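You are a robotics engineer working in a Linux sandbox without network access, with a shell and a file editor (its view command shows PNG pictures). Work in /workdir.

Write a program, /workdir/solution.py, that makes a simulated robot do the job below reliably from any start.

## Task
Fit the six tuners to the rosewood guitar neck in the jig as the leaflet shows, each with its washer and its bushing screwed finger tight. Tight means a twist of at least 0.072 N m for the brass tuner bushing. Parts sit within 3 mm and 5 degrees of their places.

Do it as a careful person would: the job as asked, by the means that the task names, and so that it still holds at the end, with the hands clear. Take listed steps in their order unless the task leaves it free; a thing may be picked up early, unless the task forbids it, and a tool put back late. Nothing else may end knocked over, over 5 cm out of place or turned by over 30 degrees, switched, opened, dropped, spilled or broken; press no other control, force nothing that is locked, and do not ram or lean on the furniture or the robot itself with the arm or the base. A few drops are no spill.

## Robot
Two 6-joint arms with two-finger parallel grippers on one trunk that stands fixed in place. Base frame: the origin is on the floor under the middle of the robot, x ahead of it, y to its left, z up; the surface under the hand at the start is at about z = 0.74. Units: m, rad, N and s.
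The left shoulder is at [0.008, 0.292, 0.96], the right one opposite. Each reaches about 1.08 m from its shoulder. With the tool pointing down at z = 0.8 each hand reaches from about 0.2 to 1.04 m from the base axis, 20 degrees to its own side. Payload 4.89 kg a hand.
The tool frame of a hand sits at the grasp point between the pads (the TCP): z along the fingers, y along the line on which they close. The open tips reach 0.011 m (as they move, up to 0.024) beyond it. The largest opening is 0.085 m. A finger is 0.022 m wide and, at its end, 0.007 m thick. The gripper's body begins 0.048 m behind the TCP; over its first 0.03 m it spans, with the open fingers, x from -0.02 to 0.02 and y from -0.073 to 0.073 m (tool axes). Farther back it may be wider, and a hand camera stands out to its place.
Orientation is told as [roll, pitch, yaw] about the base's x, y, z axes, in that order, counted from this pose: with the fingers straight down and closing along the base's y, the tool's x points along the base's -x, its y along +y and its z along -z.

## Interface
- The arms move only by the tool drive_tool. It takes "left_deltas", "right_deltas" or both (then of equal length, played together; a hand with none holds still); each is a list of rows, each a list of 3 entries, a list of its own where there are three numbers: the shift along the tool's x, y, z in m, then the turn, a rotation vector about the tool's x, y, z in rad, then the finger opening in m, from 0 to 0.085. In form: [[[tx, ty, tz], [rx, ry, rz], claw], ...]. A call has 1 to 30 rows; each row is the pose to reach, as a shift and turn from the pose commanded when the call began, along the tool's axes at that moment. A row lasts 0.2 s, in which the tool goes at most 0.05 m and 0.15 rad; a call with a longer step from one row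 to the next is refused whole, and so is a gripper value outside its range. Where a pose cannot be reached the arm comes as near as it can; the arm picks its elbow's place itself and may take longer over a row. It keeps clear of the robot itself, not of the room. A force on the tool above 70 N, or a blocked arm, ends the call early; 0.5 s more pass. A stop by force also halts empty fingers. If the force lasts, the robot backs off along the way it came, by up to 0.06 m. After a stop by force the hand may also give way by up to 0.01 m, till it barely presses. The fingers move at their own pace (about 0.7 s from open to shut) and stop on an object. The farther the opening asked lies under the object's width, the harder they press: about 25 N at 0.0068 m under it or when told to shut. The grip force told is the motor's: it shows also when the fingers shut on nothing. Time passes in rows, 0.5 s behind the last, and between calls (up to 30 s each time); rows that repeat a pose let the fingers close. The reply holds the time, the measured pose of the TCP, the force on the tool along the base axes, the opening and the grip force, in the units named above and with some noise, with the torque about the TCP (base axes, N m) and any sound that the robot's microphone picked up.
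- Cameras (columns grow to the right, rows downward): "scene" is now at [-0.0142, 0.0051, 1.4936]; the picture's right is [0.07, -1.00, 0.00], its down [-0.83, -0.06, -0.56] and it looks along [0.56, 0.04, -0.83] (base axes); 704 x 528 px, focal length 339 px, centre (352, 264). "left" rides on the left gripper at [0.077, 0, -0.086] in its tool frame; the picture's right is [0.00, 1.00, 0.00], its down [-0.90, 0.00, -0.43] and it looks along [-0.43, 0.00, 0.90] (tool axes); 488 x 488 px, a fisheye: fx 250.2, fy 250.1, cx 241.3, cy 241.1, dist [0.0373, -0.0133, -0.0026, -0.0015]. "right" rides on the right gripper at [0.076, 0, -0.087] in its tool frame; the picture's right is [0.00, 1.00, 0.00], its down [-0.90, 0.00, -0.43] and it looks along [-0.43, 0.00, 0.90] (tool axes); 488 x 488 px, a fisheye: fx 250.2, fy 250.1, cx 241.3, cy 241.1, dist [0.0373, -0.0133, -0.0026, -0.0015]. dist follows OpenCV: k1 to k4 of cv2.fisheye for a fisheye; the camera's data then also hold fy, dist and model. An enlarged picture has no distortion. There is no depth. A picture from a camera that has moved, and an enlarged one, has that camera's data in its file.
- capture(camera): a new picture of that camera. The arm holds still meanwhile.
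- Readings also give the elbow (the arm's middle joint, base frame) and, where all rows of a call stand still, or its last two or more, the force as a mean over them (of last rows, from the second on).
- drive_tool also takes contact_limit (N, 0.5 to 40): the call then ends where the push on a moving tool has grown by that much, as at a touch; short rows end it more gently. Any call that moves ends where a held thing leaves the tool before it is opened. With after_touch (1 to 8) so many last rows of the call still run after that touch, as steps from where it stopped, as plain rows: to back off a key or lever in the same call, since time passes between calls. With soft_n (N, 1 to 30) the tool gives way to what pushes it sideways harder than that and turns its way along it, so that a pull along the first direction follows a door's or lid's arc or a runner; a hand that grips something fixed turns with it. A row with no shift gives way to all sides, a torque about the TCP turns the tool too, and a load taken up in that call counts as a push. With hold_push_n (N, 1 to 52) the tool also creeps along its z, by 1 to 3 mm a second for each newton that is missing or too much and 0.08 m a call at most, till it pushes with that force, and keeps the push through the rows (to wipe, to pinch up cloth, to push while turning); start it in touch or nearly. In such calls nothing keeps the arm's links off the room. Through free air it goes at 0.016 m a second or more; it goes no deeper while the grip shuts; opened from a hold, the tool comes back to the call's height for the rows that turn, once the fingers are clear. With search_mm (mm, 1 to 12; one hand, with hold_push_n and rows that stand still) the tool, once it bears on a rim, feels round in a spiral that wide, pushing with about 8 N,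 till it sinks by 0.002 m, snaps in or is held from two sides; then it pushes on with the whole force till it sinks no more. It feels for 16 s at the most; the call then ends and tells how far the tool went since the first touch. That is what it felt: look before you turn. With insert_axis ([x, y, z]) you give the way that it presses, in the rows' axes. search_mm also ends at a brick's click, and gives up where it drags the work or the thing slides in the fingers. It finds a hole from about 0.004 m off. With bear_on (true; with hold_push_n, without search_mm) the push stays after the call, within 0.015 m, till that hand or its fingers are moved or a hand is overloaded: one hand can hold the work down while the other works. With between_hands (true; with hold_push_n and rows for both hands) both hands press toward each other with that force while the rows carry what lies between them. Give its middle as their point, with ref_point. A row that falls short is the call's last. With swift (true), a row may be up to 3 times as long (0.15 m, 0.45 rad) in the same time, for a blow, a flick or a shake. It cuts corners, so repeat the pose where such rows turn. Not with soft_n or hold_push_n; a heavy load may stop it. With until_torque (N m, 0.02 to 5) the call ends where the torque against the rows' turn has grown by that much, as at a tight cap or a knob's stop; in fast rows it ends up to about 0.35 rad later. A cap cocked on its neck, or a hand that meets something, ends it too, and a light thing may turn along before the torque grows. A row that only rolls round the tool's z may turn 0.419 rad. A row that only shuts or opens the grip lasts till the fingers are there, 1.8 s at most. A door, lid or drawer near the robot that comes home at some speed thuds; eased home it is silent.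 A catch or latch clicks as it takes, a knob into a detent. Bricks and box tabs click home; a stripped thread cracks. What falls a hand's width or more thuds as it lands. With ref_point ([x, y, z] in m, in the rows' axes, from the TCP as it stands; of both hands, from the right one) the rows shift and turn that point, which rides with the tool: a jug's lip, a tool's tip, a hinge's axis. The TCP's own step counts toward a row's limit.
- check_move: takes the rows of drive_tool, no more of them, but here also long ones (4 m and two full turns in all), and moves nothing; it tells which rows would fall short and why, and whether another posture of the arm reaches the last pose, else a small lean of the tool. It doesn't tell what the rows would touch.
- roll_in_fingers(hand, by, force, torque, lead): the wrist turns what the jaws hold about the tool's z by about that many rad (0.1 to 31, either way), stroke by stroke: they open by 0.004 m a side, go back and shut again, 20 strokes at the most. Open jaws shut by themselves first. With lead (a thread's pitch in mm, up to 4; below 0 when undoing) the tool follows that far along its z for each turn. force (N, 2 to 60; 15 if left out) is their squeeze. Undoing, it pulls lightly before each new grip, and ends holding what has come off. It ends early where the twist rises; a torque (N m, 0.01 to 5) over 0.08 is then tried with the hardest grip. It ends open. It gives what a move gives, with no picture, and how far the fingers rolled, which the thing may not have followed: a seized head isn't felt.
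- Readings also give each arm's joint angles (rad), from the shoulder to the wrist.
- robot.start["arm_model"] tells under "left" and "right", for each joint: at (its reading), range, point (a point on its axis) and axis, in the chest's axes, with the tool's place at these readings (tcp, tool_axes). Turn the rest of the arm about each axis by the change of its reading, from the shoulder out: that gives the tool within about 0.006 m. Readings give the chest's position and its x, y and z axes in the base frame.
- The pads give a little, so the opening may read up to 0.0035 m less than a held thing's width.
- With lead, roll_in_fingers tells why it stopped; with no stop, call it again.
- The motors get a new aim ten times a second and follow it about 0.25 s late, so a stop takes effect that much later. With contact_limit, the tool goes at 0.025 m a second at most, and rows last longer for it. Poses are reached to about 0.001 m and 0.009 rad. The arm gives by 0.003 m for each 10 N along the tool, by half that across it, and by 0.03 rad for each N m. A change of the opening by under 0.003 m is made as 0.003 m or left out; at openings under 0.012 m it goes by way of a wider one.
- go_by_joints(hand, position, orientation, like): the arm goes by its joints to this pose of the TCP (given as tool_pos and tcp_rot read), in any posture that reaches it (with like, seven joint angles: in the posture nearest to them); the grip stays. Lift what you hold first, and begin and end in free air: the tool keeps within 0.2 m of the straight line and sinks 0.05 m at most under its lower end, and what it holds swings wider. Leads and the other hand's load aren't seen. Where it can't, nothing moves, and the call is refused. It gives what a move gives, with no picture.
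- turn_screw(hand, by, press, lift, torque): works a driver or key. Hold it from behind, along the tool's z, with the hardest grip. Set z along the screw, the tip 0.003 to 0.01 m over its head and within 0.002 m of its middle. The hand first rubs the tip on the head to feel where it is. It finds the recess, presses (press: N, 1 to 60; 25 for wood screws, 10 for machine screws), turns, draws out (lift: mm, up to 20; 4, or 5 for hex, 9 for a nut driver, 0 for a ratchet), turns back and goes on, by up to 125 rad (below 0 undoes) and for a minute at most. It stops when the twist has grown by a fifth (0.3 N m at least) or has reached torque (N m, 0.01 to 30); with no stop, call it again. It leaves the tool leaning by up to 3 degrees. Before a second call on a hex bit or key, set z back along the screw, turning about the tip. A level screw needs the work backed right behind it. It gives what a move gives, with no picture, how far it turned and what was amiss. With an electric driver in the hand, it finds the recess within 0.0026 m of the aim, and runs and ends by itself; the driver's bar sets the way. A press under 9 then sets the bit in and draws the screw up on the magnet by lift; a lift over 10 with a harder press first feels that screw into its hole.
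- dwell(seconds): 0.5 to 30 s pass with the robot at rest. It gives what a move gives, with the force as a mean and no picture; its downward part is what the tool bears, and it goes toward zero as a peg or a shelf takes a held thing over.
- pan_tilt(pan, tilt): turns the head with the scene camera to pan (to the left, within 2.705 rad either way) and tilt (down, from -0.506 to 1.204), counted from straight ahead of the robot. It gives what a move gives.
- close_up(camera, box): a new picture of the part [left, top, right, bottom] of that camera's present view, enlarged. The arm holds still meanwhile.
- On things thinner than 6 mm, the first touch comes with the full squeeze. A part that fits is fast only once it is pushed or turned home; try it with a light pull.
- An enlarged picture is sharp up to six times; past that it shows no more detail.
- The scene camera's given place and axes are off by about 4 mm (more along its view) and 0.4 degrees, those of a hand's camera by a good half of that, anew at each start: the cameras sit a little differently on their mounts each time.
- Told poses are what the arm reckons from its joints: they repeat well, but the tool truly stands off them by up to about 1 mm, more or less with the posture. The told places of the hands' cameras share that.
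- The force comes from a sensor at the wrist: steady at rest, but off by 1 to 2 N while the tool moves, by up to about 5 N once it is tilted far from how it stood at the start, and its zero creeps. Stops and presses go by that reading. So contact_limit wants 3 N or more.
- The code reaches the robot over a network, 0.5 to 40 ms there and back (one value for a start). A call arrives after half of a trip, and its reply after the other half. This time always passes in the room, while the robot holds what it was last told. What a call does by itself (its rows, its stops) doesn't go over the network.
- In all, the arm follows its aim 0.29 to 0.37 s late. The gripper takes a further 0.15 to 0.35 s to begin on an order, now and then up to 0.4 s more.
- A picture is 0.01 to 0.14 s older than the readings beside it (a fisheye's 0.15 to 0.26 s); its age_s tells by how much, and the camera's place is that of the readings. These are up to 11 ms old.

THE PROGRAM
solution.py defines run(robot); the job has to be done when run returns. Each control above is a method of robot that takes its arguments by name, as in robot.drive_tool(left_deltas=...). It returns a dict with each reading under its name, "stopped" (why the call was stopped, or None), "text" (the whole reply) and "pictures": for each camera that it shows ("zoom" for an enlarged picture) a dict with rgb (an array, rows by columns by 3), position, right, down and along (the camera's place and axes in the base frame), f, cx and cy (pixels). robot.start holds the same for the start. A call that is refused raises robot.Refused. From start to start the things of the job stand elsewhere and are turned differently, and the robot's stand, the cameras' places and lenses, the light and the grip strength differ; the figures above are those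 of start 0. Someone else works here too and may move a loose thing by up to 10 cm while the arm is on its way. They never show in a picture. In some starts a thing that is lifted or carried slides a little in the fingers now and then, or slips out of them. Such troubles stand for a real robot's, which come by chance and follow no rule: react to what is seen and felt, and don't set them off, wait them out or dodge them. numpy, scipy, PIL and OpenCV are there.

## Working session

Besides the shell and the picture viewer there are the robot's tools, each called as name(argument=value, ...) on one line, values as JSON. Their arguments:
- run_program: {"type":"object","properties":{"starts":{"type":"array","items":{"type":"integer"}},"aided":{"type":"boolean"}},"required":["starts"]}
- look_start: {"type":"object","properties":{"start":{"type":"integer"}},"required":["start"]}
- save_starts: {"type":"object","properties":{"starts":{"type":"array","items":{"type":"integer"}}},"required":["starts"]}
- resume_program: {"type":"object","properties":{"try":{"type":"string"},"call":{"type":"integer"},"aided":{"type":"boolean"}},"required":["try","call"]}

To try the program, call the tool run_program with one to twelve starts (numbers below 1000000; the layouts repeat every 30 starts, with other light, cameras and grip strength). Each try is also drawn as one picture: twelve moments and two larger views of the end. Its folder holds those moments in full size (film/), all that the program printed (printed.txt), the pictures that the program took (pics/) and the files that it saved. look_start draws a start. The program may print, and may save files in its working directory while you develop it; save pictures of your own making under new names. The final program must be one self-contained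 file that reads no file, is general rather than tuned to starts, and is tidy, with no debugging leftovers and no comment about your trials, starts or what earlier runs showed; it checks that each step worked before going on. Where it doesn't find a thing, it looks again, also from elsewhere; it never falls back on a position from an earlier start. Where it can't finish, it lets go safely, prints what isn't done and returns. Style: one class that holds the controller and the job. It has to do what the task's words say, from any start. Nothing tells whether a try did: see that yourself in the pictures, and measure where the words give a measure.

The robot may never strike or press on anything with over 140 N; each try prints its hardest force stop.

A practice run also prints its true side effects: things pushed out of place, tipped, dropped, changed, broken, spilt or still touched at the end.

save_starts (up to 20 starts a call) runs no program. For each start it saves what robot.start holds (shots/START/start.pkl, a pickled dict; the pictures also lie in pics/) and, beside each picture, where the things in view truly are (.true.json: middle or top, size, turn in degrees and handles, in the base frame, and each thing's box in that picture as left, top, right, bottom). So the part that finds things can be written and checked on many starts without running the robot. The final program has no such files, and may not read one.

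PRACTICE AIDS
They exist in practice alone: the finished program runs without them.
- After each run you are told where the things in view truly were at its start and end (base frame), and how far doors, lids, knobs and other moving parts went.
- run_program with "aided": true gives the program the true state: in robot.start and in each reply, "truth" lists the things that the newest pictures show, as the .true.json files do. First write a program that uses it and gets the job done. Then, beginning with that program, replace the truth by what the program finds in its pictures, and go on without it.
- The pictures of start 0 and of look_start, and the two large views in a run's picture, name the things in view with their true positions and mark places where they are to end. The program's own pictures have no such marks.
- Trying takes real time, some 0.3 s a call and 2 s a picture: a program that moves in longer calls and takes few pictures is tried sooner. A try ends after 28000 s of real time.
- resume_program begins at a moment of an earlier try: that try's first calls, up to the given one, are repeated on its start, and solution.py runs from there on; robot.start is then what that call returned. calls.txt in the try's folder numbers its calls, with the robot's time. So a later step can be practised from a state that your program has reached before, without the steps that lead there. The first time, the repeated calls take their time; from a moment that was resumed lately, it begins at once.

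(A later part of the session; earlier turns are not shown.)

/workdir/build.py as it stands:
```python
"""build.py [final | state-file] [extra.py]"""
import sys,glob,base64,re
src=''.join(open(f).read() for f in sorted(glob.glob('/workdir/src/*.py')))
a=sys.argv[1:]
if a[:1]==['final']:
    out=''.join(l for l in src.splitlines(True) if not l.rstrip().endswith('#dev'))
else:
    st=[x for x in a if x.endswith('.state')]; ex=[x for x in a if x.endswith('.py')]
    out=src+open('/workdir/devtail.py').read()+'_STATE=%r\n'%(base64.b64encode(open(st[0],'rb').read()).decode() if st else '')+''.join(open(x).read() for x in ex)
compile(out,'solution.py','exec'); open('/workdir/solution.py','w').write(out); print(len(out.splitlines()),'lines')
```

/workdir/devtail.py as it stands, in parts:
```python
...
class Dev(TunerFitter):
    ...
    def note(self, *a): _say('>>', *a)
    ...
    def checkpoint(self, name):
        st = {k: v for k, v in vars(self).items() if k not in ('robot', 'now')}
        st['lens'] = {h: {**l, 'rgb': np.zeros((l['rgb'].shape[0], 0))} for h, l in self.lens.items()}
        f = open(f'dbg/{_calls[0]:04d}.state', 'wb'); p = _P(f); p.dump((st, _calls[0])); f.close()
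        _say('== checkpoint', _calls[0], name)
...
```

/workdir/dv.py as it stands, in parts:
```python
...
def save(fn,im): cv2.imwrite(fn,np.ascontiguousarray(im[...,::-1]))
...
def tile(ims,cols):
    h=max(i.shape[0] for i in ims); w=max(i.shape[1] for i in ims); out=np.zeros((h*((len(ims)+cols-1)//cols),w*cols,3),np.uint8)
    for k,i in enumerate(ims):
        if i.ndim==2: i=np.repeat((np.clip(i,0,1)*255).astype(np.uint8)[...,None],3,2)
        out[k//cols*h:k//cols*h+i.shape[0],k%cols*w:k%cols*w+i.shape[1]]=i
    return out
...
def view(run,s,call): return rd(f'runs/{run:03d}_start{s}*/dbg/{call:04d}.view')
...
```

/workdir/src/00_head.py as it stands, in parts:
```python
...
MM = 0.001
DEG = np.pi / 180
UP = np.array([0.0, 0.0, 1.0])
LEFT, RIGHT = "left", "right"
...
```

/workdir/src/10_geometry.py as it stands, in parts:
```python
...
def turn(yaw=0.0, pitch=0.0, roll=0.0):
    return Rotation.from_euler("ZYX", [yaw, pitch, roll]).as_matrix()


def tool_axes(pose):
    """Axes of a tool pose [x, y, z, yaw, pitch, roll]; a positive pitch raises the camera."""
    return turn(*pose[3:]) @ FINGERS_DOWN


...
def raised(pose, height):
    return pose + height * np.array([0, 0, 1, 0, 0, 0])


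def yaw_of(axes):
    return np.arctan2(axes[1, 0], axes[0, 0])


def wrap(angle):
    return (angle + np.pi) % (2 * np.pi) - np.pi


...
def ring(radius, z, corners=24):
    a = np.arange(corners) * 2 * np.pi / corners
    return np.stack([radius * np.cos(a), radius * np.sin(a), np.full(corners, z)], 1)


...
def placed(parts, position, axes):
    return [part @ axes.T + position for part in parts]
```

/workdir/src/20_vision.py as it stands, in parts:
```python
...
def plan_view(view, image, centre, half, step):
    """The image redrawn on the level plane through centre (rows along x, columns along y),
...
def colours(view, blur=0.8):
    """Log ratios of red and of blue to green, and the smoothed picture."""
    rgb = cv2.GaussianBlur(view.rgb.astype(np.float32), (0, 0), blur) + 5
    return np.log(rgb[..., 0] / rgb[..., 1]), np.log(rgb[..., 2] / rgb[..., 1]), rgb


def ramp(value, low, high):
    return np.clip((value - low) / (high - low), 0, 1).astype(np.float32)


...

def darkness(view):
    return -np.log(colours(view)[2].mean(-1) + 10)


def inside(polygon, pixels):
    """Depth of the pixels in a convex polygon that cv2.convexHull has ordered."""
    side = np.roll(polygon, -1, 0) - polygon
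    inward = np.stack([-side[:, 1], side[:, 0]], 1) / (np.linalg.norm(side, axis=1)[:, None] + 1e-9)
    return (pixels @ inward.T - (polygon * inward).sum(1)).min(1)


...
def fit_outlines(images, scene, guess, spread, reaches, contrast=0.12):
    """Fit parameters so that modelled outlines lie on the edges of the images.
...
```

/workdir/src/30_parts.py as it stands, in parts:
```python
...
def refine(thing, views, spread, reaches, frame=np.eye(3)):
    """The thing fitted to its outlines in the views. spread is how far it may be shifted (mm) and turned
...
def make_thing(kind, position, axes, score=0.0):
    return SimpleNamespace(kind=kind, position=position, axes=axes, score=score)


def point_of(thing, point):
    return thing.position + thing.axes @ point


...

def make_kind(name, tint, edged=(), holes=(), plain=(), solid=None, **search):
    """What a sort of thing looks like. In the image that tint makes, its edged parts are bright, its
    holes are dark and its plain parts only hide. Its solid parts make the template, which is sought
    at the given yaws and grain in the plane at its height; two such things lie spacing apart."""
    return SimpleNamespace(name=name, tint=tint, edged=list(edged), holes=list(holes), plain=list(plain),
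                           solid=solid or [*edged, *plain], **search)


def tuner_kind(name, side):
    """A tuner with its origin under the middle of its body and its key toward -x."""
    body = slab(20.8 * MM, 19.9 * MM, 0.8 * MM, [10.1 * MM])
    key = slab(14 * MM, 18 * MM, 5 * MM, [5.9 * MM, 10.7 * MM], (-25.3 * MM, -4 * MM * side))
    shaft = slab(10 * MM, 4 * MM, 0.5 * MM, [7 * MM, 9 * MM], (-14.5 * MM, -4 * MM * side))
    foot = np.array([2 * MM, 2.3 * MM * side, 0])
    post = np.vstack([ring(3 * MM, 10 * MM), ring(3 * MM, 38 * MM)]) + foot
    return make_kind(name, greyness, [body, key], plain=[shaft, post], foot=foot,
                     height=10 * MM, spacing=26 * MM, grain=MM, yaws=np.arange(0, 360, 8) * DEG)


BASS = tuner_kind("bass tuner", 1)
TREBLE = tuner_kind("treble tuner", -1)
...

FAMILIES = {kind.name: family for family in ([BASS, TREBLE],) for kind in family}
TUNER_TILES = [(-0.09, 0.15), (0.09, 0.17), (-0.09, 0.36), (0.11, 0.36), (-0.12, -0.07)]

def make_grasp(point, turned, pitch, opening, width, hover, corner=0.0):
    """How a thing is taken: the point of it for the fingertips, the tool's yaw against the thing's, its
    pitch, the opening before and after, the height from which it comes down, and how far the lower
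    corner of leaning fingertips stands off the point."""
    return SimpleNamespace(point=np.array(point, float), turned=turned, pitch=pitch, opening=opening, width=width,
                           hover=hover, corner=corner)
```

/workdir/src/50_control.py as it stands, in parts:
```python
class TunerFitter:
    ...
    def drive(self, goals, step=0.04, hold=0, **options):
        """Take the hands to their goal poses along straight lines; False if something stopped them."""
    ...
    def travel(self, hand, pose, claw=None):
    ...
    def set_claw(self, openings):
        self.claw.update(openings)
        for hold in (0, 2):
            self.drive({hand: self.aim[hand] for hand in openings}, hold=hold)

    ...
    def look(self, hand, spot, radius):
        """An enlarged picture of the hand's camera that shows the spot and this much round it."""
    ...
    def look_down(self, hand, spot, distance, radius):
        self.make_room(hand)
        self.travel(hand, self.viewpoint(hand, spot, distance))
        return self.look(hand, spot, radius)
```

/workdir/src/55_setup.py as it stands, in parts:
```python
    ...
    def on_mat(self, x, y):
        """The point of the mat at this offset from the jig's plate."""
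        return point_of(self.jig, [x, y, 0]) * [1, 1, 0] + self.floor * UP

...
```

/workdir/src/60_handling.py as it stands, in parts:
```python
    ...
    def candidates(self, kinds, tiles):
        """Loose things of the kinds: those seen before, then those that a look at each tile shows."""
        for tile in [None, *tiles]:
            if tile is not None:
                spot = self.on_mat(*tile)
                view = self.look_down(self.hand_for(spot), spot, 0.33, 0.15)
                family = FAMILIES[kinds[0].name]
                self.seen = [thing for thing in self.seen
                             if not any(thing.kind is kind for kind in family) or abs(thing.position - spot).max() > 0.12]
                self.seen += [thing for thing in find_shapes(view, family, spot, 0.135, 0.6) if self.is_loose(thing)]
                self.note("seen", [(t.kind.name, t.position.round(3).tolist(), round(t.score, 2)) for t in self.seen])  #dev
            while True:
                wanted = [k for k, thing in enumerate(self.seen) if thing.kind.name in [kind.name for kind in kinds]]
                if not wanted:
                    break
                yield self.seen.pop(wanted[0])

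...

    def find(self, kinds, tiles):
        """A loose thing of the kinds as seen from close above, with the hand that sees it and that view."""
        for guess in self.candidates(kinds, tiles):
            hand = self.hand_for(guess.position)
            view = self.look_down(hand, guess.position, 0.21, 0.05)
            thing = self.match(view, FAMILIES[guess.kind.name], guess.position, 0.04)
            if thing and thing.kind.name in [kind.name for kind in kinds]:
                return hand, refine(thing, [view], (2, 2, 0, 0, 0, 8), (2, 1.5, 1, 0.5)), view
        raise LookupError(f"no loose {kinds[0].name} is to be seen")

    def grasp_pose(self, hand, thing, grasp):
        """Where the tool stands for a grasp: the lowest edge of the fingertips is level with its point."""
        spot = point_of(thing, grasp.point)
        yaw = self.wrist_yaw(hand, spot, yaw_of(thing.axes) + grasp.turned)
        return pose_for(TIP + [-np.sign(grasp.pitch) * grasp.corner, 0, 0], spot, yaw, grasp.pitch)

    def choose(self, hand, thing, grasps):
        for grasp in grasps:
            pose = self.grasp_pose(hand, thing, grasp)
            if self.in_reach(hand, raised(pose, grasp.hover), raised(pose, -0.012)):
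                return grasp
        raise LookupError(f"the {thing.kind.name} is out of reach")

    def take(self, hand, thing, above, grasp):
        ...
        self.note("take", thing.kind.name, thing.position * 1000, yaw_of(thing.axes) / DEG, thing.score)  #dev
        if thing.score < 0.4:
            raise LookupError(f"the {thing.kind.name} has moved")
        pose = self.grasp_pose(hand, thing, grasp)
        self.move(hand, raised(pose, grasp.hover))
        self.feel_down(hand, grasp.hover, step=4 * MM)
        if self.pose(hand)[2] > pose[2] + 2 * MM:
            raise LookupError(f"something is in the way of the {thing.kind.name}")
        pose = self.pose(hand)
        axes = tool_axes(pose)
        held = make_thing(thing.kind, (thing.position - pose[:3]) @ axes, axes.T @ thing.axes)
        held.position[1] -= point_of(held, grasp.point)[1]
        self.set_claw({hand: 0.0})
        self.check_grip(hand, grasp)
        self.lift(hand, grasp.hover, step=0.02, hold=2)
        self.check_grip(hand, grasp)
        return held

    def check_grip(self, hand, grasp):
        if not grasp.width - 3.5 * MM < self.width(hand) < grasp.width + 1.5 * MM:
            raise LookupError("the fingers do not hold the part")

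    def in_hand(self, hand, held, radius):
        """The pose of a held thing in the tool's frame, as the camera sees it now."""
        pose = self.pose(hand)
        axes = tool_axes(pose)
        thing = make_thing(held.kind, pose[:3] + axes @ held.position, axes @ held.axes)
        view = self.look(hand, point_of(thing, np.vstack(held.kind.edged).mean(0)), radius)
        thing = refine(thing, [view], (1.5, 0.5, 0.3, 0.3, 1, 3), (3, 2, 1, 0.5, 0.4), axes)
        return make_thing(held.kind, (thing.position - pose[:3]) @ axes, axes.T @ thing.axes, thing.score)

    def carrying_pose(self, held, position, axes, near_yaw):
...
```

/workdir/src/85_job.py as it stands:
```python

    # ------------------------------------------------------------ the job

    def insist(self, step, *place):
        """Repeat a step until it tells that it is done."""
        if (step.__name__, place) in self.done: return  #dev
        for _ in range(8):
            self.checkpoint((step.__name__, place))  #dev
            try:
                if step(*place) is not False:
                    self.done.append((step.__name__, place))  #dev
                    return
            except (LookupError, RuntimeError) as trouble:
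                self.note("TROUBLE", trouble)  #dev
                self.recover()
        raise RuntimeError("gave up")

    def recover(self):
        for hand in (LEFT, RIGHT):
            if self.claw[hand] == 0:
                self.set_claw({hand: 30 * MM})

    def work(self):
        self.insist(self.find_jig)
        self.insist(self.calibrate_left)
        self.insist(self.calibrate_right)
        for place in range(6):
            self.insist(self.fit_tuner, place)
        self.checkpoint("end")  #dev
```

View /workdir/v/a.png

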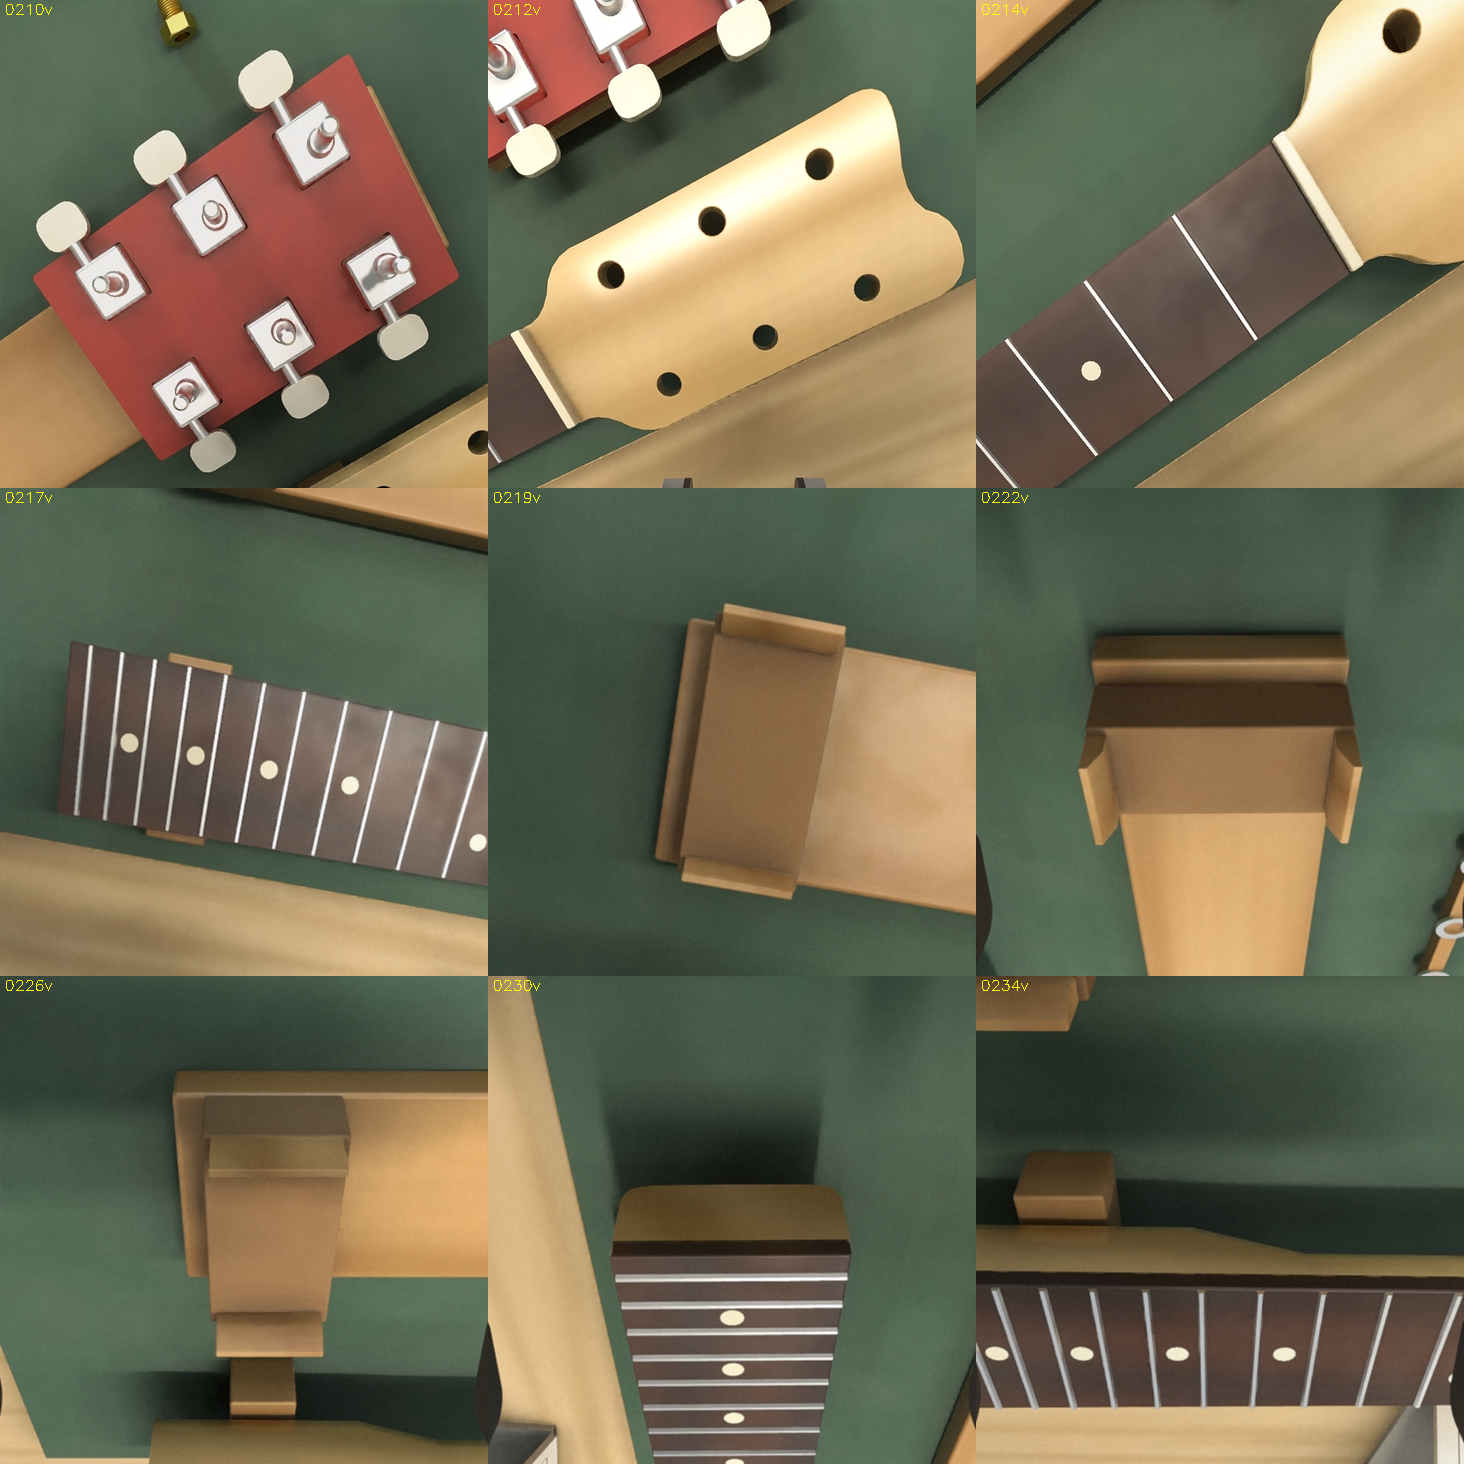

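```bash
cd /workdir && cat > t.py <<'E'
from dv import *
v=view(11,0,212); im=-darkness(v)
def scene(x): return [(v,placed([ring(x[6],0)+[i*x[4],j*.044,0] for i in(-1,1) for j in(-1,0,1)],x[:3],turn(x[3])),[])]
x,sh=fit_outlines([-im],scene,[.614,.155,.783,0,.0235,.044,.005],[.003,.003,.003,.02,.001,.001,.001],np.array([4,3,2,1,.5,.4])*MM); print(x*1000,sh)
out=[]
def pl(v,c,h):
    p,g=plan_view(v,v.rgb,np.array(c),h,.25*MM); p=p.copy()
    for k in range(0,p.shape[0]):
        if round(g[k,0,0]/.00025)%40==0: p[k,::4]=(0,255,255); cv2.putText(p,f'{g[k,0,0]*1000:.0f}',(0,k),0,.35,(255,255,0),1)
    for k in range(0,p.shape[1]):
        if round(g[0,k,1]/.00025)%80==0: p[::4,k]=(0,255,255); cv2.putText(p,f'{g[0,k,1]*1000:.0f}',(k,10),0,.35,(255,255,0),1)
    return p
out=[pl(v,[.614,.155,.783],(.05,.095)),pl(view(11,0,214),[.614,.04,.7945],(.05,.07)),pl(view(11,0,217),[.614,-.32,.7945],(.05,.08)),pl(view(11,0,219),[.487,-.35,.792],(.05,.06))]
save('v/a.png',tile(out,2))
E
python3 t.py
```

```text
[613.8063 154.7985 789.3177   0.77    24.018   44.       5.0034] [np.float64(1.0)]
```

View /workdir/v/a.png

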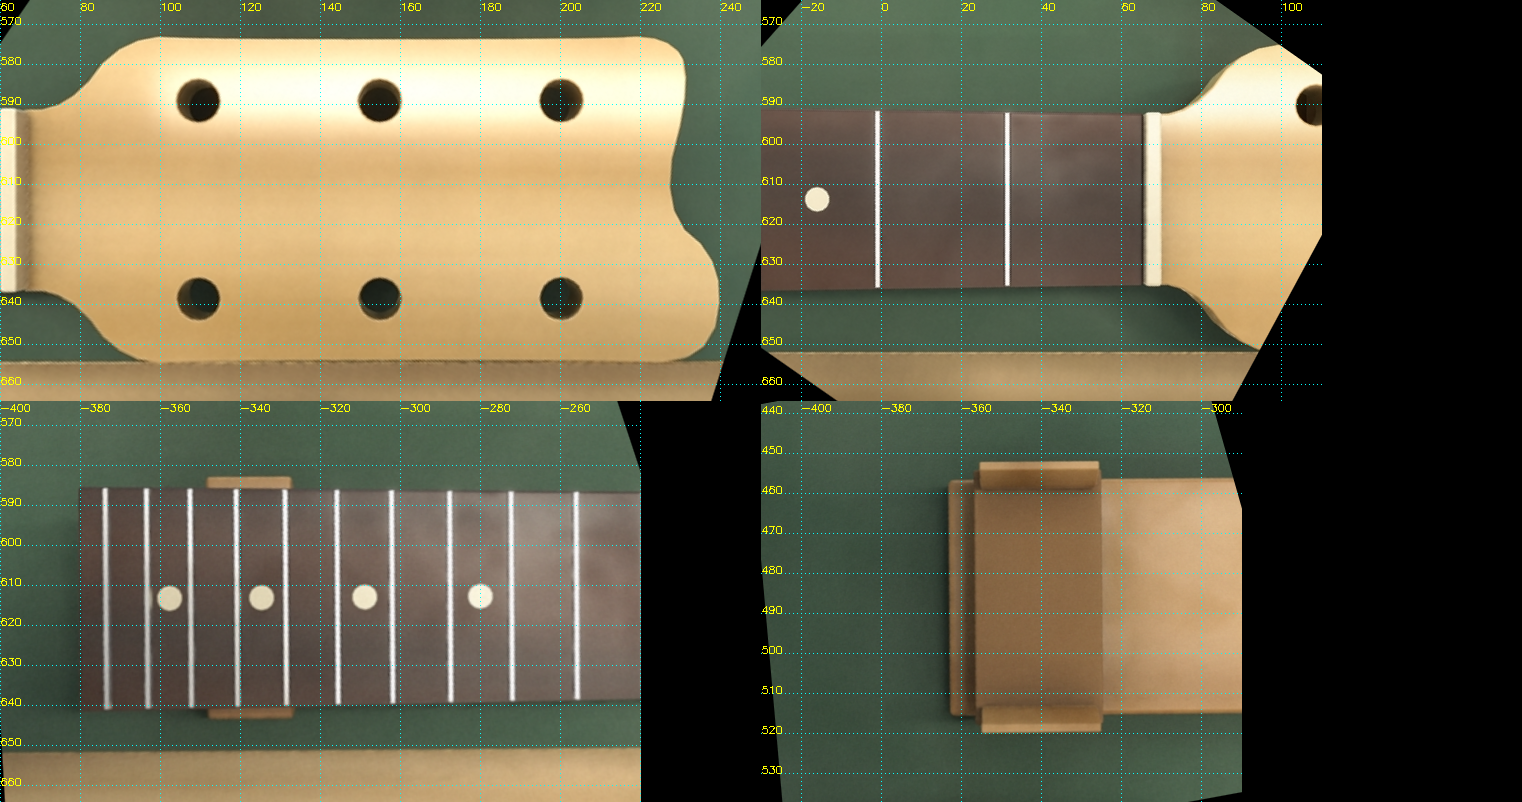

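```bash
cd /workdir && python3 - <<'E'
s=open('src/20_vision.py').read()
a=s.index('def darkness'); b=s.index('def inside')
s=s[:a]+'''def darkness(view):
    light = colours(view)[2].mean(-1)
    return ramp(light / np.percentile(light, 85), 0.7, 0.15)


'''+s[b:]
open('src/20_vision.py','w').write(s)
s=open('src/30_parts.py').read()
s=s.replace('solid=None, **search):','solid=None, rest=0.0, **search):').replace("solid=solid or [*edged, *plain], **search)","solid=solid or [*edged, *plain], rest=rest, **search)")
s=s.replace('''two such things lie spacing apart."""''','''two such things lie spacing apart, and
    rest above the mat when they are loose."""''')
s=s.replace("foot = np.array([2 * MM, 2.3 * MM * side, 0])","foot = np.array([1.5 * MM, 2 * MM * side, 0])")
s=s.replace('''
FAMILIES =''','''
HOLES = [np.array([24.0 * row, 44.0 * place, 0]) * MM for row in (-1, 1) for place in (-1, 0, 1)]
NECK = make_kind("neck", darkness, [ring(5 * MM, 0) + hole for hole in HOLES], rest=40 * MM,
                 height=0, spacing=0.1, grain=MM, yaws=np.arange(-30, 31, 2) * DEG)
NECK_SEAT = np.array([0, 2, 20]) * MM
NECK_GRIPS = {LEFT: (-105 * MM, 43.5 * MM), RIGHT: (-435 * MM, 52.5 * MM)}
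NECK_TILES = [(0.13, 0), (0.13, 0.18), (0.13, -0.18), (-0.1, 0)]

FAMILIES =''').replace("([BASS, TREBLE],)","([BASS, TREBLE], [NECK])")
open('src/30_parts.py','w').write(s)
s=open('src/60_handling.py').read()
s=s.replace("spot = self.on_mat(*tile)\n","spot = self.on_mat(*tile) + kinds[0].rest * UP\n")
s=s.replace('''    def find(self, kinds, tiles):''','''    def find(self, kinds, tiles, radius=0.05):''').replace("0.21, 0.05)\n            thing = self.match","0.21, radius)\n            thing = self.match")
s=s.replace('''    def in_hand(self, hand, held, radius):
        """The pose of a held thing in the tool's frame, as the camera sees it now."""
        pose = self.pose(hand)
        axes = tool_axes(pose)
        thing = make_thing(held.kind, pose[:3] + axes @ held.position, axes @ held.axes)
        view = self.look(hand, point_of(thing, np.vstack(held.kind.edged).mean(0)), radius)
        thing = refine(thing, [view], (1.5, 0.5, 0.3, 0.3, 1, 3), (3, 2, 1, 0.5, 0.4), axes)
        return make_thing(held.kind, (thing.position - pose[:3]) @ axes, axes.T @ thing.axes, thing.score)
''','''    def to_tool(self, hand, thing):
        pose = self.pose(hand)
        axes = tool_axes(pose)
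        return make_thing(thing.kind, (thing.position - pose[:3]) @ axes, axes.T @ thing.axes, thing.score)

    def from_tool(self, hand, held):
        pose = self.pose(hand)
        axes = tool_axes(pose)
        return make_thing(held.kind, pose[:3] + axes @ held.position, axes @ held.axes, held.score)

    def in_hand(self, hand, held, radius):
        """The pose of a held thing in the tool's frame, as the camera sees it now."""
        thing = self.from_tool(hand, held)
        view = self.look(hand, point_of(thing, np.vstack(held.kind.edged).mean(0)), radius)
        return self.to_tool(hand, refine(thing, [view], (1.5, 0.5, 0.3, 0.3, 1, 3), (3, 2, 1, 0.5, 0.4), view.tool[1]))
''')
s=s.replace('''        pose = self.pose(hand)
        axes = tool_axes(pose)
        held = make_thing(thing.kind, (thing.position - pose[:3]) @ axes, axes.T @ thing.axes)
''','''        held = self.to_tool(hand, thing)
''')
open('src/60_handling.py','w').write(s)
s=open('src/85_job.py').read()
s=s.replace('''        self.checkpoint("end")''','''        self.insist(self.lower_neck)
        self.checkpoint("end")''')
open('src/85_job.py','w').write(s)
E
cat > src/70_neck.py <<'E'

    # ------------------------------------------------------------ the neck

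    def lower_neck(self):
        _, neck, above = self.find([NECK], NECK_TILES, 0.075)
        neck = refine(neck, [above], (1, 1, 2, 0, 0, 1), (1, 0.5, 0.4))
        grasps = {}
        for hand, (along, width) in NECK_GRIPS.items():
            turned = -90 * DEG if hand == LEFT else 90 * DEG
            grasps[hand] = self.choose(hand, neck, [
                make_grasp([0, along, -15 * MM], turned, pitch * DEG, width + 16 * MM, width, 60 * MM)
                for pitch in (0, -12, -24)])
            self.travel(hand, raised(self.grasp_pose(hand, neck, grasps[hand]), 0.04), grasps[hand].opening)
        view = self.look(LEFT, neck.position, 0.06)
        neck = refine(neck, [above, view], (2, 2, 2, 0, 0, 1), (2, 1, 0.5, 0.4))
        self.note("neck", neck.position * 1000, yaw_of(neck.axes), neck.score)  #dev
        if neck.score < 0.5:
            raise LookupError("the neck has moved")
        poses = {hand: self.grasp_pose(hand, neck, grasp) for hand, grasp in grasps.items()}
        if not self.drive(poses, step=4 * MM, contact_limit=4):
            raise LookupError("something is in the way of the neck")
        self.set_claw({LEFT: 0.0, RIGHT: 0.0})
        for hand, grasp in grasps.items():
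            self.check_grip(hand, grasp)
        held = self.to_tool(LEFT, neck)
        seat = make_thing(NECK, point_of(self.jig, NECK_SEAT), self.jig.axes)
        over = make_thing(NECK, seat.position + 33 * MM * UP, seat.axes)
        self.carry_neck(neck, make_thing(NECK, neck.position + (over.position - neck.position + 8 * MM) * UP, neck.axes))
        self.carry_neck(self.from_tool(LEFT, held), make_thing(NECK, over.position + 8 * MM * UP, over.axes))
        for _ in range(4):
            neck = self.from_tool(LEFT, held)
            view = self.look(LEFT, point_of(neck, [0, -0.022, 0]), 0.04)
            neck = refine(neck, [view], (2, 2, 2, 0.3, 1, 0.5), (3, 2, 1, 0.5, 0.4))
            held = self.to_tool(LEFT, neck)
            miss = neck.position - over.position
            self.note("neck miss", miss * 1000, Rotation.from_matrix(neck.axes @ over.axes.T).as_rotvec() * 1000, neck.score)  #dev
            if np.linalg.norm(miss[:2]) < 0.6 * MM and abs(miss[2]) < 2 * MM:
                break
            self.carry_neck(neck, over)
        self.drive({hand: raised(self.aim[hand], -0.038) for hand in grasps}, step=1.5 * MM, contact_limit=8)
        self.note("neck down", (self.from_tool(LEFT, held).position - seat.position) * 1000)  #dev
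        self.set_claw({hand: grasp.opening for hand, grasp in grasps.items()})
        self.drive({hand: raised(self.aim[hand], 0.05) for hand in grasps}, step=0.02)
        view = self.look_down(LEFT, seat.position, 0.19, 0.07)

    def carry_neck(self, neck, goal):
        """Move both hands so that the neck between them goes from one pose to another, kept level."""
        turned = wrap(yaw_of(goal.axes) - yaw_of(neck.axes))
        goals = {hand: np.r_[goal.position + turn(turned) @ (aim[:3] - neck.position), aim[3:] + [turned, 0, 0]]
                 for hand, aim in self.aim.items()}
        if not self.drive(goals, step=0.015, hold=3):
            raise RuntimeError("the neck was stopped on its way")
E
python3 build.py runs/011_start0/dbg/0208.state; grep -n "" runs/011_start0/calls.txt | sed -n 207,209p; grep "^208 " runs/011_start0/trace.txt | cut -c1-80
```

```text
960 lines
207:207 284.2 s drive_tool
208:208 284.2 s close_up
209:209 285.9 s drive_tool
208 284.2 close_up {'camera': 'left'}
```

resume_program(try="011_start0", call=208)

```text
start 0: the program crashed; ended at 392 s after 80 calls; force stops 0; side effects: none; picture: runs/012_start0/film.png
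truly, at the start (base frame, m): rosewood guitar neck middle [0.614, -0.071, 0.783], turned -90.0 degrees; bass side tuner middle [0.599, 0.339, 0.768], turned -39.0 degrees; tuner washer middle [0.394, -0.05, 0.758], turned -90.0 degrees; bass side tuner middle [0.4, 0.371, 0.768], turned -179.0 degrees; tuner washer middle [0.394, -0.094, 0.758], turned -90.0 degrees; bass side tuner middle [0.408, 0.252, 0.768], turned 21.0 degrees; tuner washer middle [0.394, -0.138, 0.758], turned -90.0 degrees; treble side tuner middle [0.346, 0.239, 0.768], turned -103.0 degrees; tuner washer middle [0.394, -0.182, 0.758], turned -90.0 degrees; treble side tuner middle [0.346, 0.345, 0.768], turned 105.0 degrees; tuner washer middle [0.394, -0.226, 0.758], turned -90.0 degrees; treble side tuner middle [0.347, 0.396, 0.768], turned -92.0 degrees; tuner washer middle [0.394, -0.27, 0.758], turned -90.0 degrees; brass tuner bushing middle [0.394, 0.18, 0.755], turned 171.0 degrees; brass tuner bushing middle [0.421, -0.08, 0.755], turned 1.0 degrees; brass tuner bushing middle [0.372, 0.068, 0.755], turned -153.0 degrees
truly, at the end (base frame, m): rosewood guitar neck middle [0.614, -0.071, 0.783], turned -90.0 degrees; bass side tuner middle [0.45, 0.196, 0.792], turned -91.0 degrees; tuner washer middle [0.394, -0.05, 0.758], turned -90.0 degrees; bass side tuner middle [0.451, 0.151, 0.792], turned -90.0 degrees; tuner washer middle [0.394, -0.094, 0.758], turned -90.0 degrees; bass side tuner middle [0.451, 0.107, 0.792], turned -91.0 degrees; tuner washer middle [0.394, -0.138, 0.758], turned -90.0 degrees; treble side tuner middle [0.524, 0.151, 0.792], turned -89.0 degrees; tuner washer middle [0.394, -0.182, 0.758], turned -90.0 degrees; treble side tuner middle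 [0.523, 0.108, 0.792], turned -89.0 degrees; tuner washer middle [0.394, -0.226, 0.758], turned -90.0 degrees; treble side tuner middle [0.524, 0.196, 0.792], turned -90.0 degrees; tuner washer middle [0.394, -0.27, 0.758], turned -90.0 degrees; brass tuner bushing middle [0.394, 0.18, 0.755], turned 171.0 degrees; brass tuner bushing middle [0.421, -0.08, 0.755], turned 1.0 degrees; brass tuner bushing middle [0.372, 0.068, 0.755], turned -153.0 degrees
Traceback (most recent call last):
  File "solution.py", line 957, in run
    try: _MAIN(job)
         ~~~~~^^^^^
  File "solution.py", line 959, in _MAIN
    def _MAIN(job): job.work()
                    ~~~~~~~~^^
  File "solution.py", line 890, in work
    self.insist(self.lower_neck)
    ~~~~~~~~~~~^^^^^^^^^^^^^^^^^
  File "solution.py", line 877, in insist
    raise RuntimeError("gave up")
RuntimeError: gave up
```

```bash
cd /workdir && ls && wc -l src/*.py && grep -E '^>>|fit ' runs/012_start0/trace.txt | head -50
```

```text
build.py
cal1.py
cal2.py
cal3.py
dev.py
devtail.py
dm.py
dv.py
e.py
lib0.py
mont.py
mount0.npy
pics
runs
shots
solution.py
src
start0
strip.py
summ.py
t.py
t2.py
v
x.py
   21 src/00_head.py
   67 src/10_geometry.py
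  180 src/20_vision.py
  131 src/30_parts.py
  180 src/50_control.py
   69 src/55_setup.py
  121 src/60_handling.py
   40 src/65_tuners.py
   52 src/70_neck.py
   30 src/85_job.py
    4 src/90_run.py
  895 total
>> seen [('neck', [0.614, 0.155, 0.789], np.float64(0.65))]
>> seen []
>> seen []
>> seen []
>> TROUBLE no loose neck is to be seen
>> seen [('neck', [0.613, 0.155, 0.789], np.float64(0.67))]
>> seen []
>> seen []
>> seen []
>> TROUBLE no loose neck is to be seen
>> seen [('neck', [0.613, 0.155, 0.789], np.float64(0.66))]
>> seen []
>> seen []
>> seen []
>> TROUBLE no loose neck is to be seen
>> seen [('neck', [0.613, 0.155, 0.789], np.float64(0.66))]
>> seen []
>> seen []
>> seen []
>> TROUBLE no loose neck is to be seen
>> seen [('neck', [0.614, 0.155, 0.789], np.float64(0.66))]
>> seen []
>> seen []
>> seen []
>> TROUBLE no loose neck is to be seen
>> seen [('neck', [0.614, 0.155, 0.789], np.float64(0.66))]
>> seen []
>> seen []
>> seen []
>> TROUBLE no loose neck is to be seen
>> seen [('neck', [0.614, 0.155, 0.789], np.float64(0.67))]
>> seen []
>> seen []
>> seen []
>> TROUBLE no loose neck is to be seen
>> seen [('neck', [0.614, 0.155, 0.789], np.float64(0.66))]
>> seen []
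>> seen []
>> seen []
>> TROUBLE no loose neck is to be seen
```

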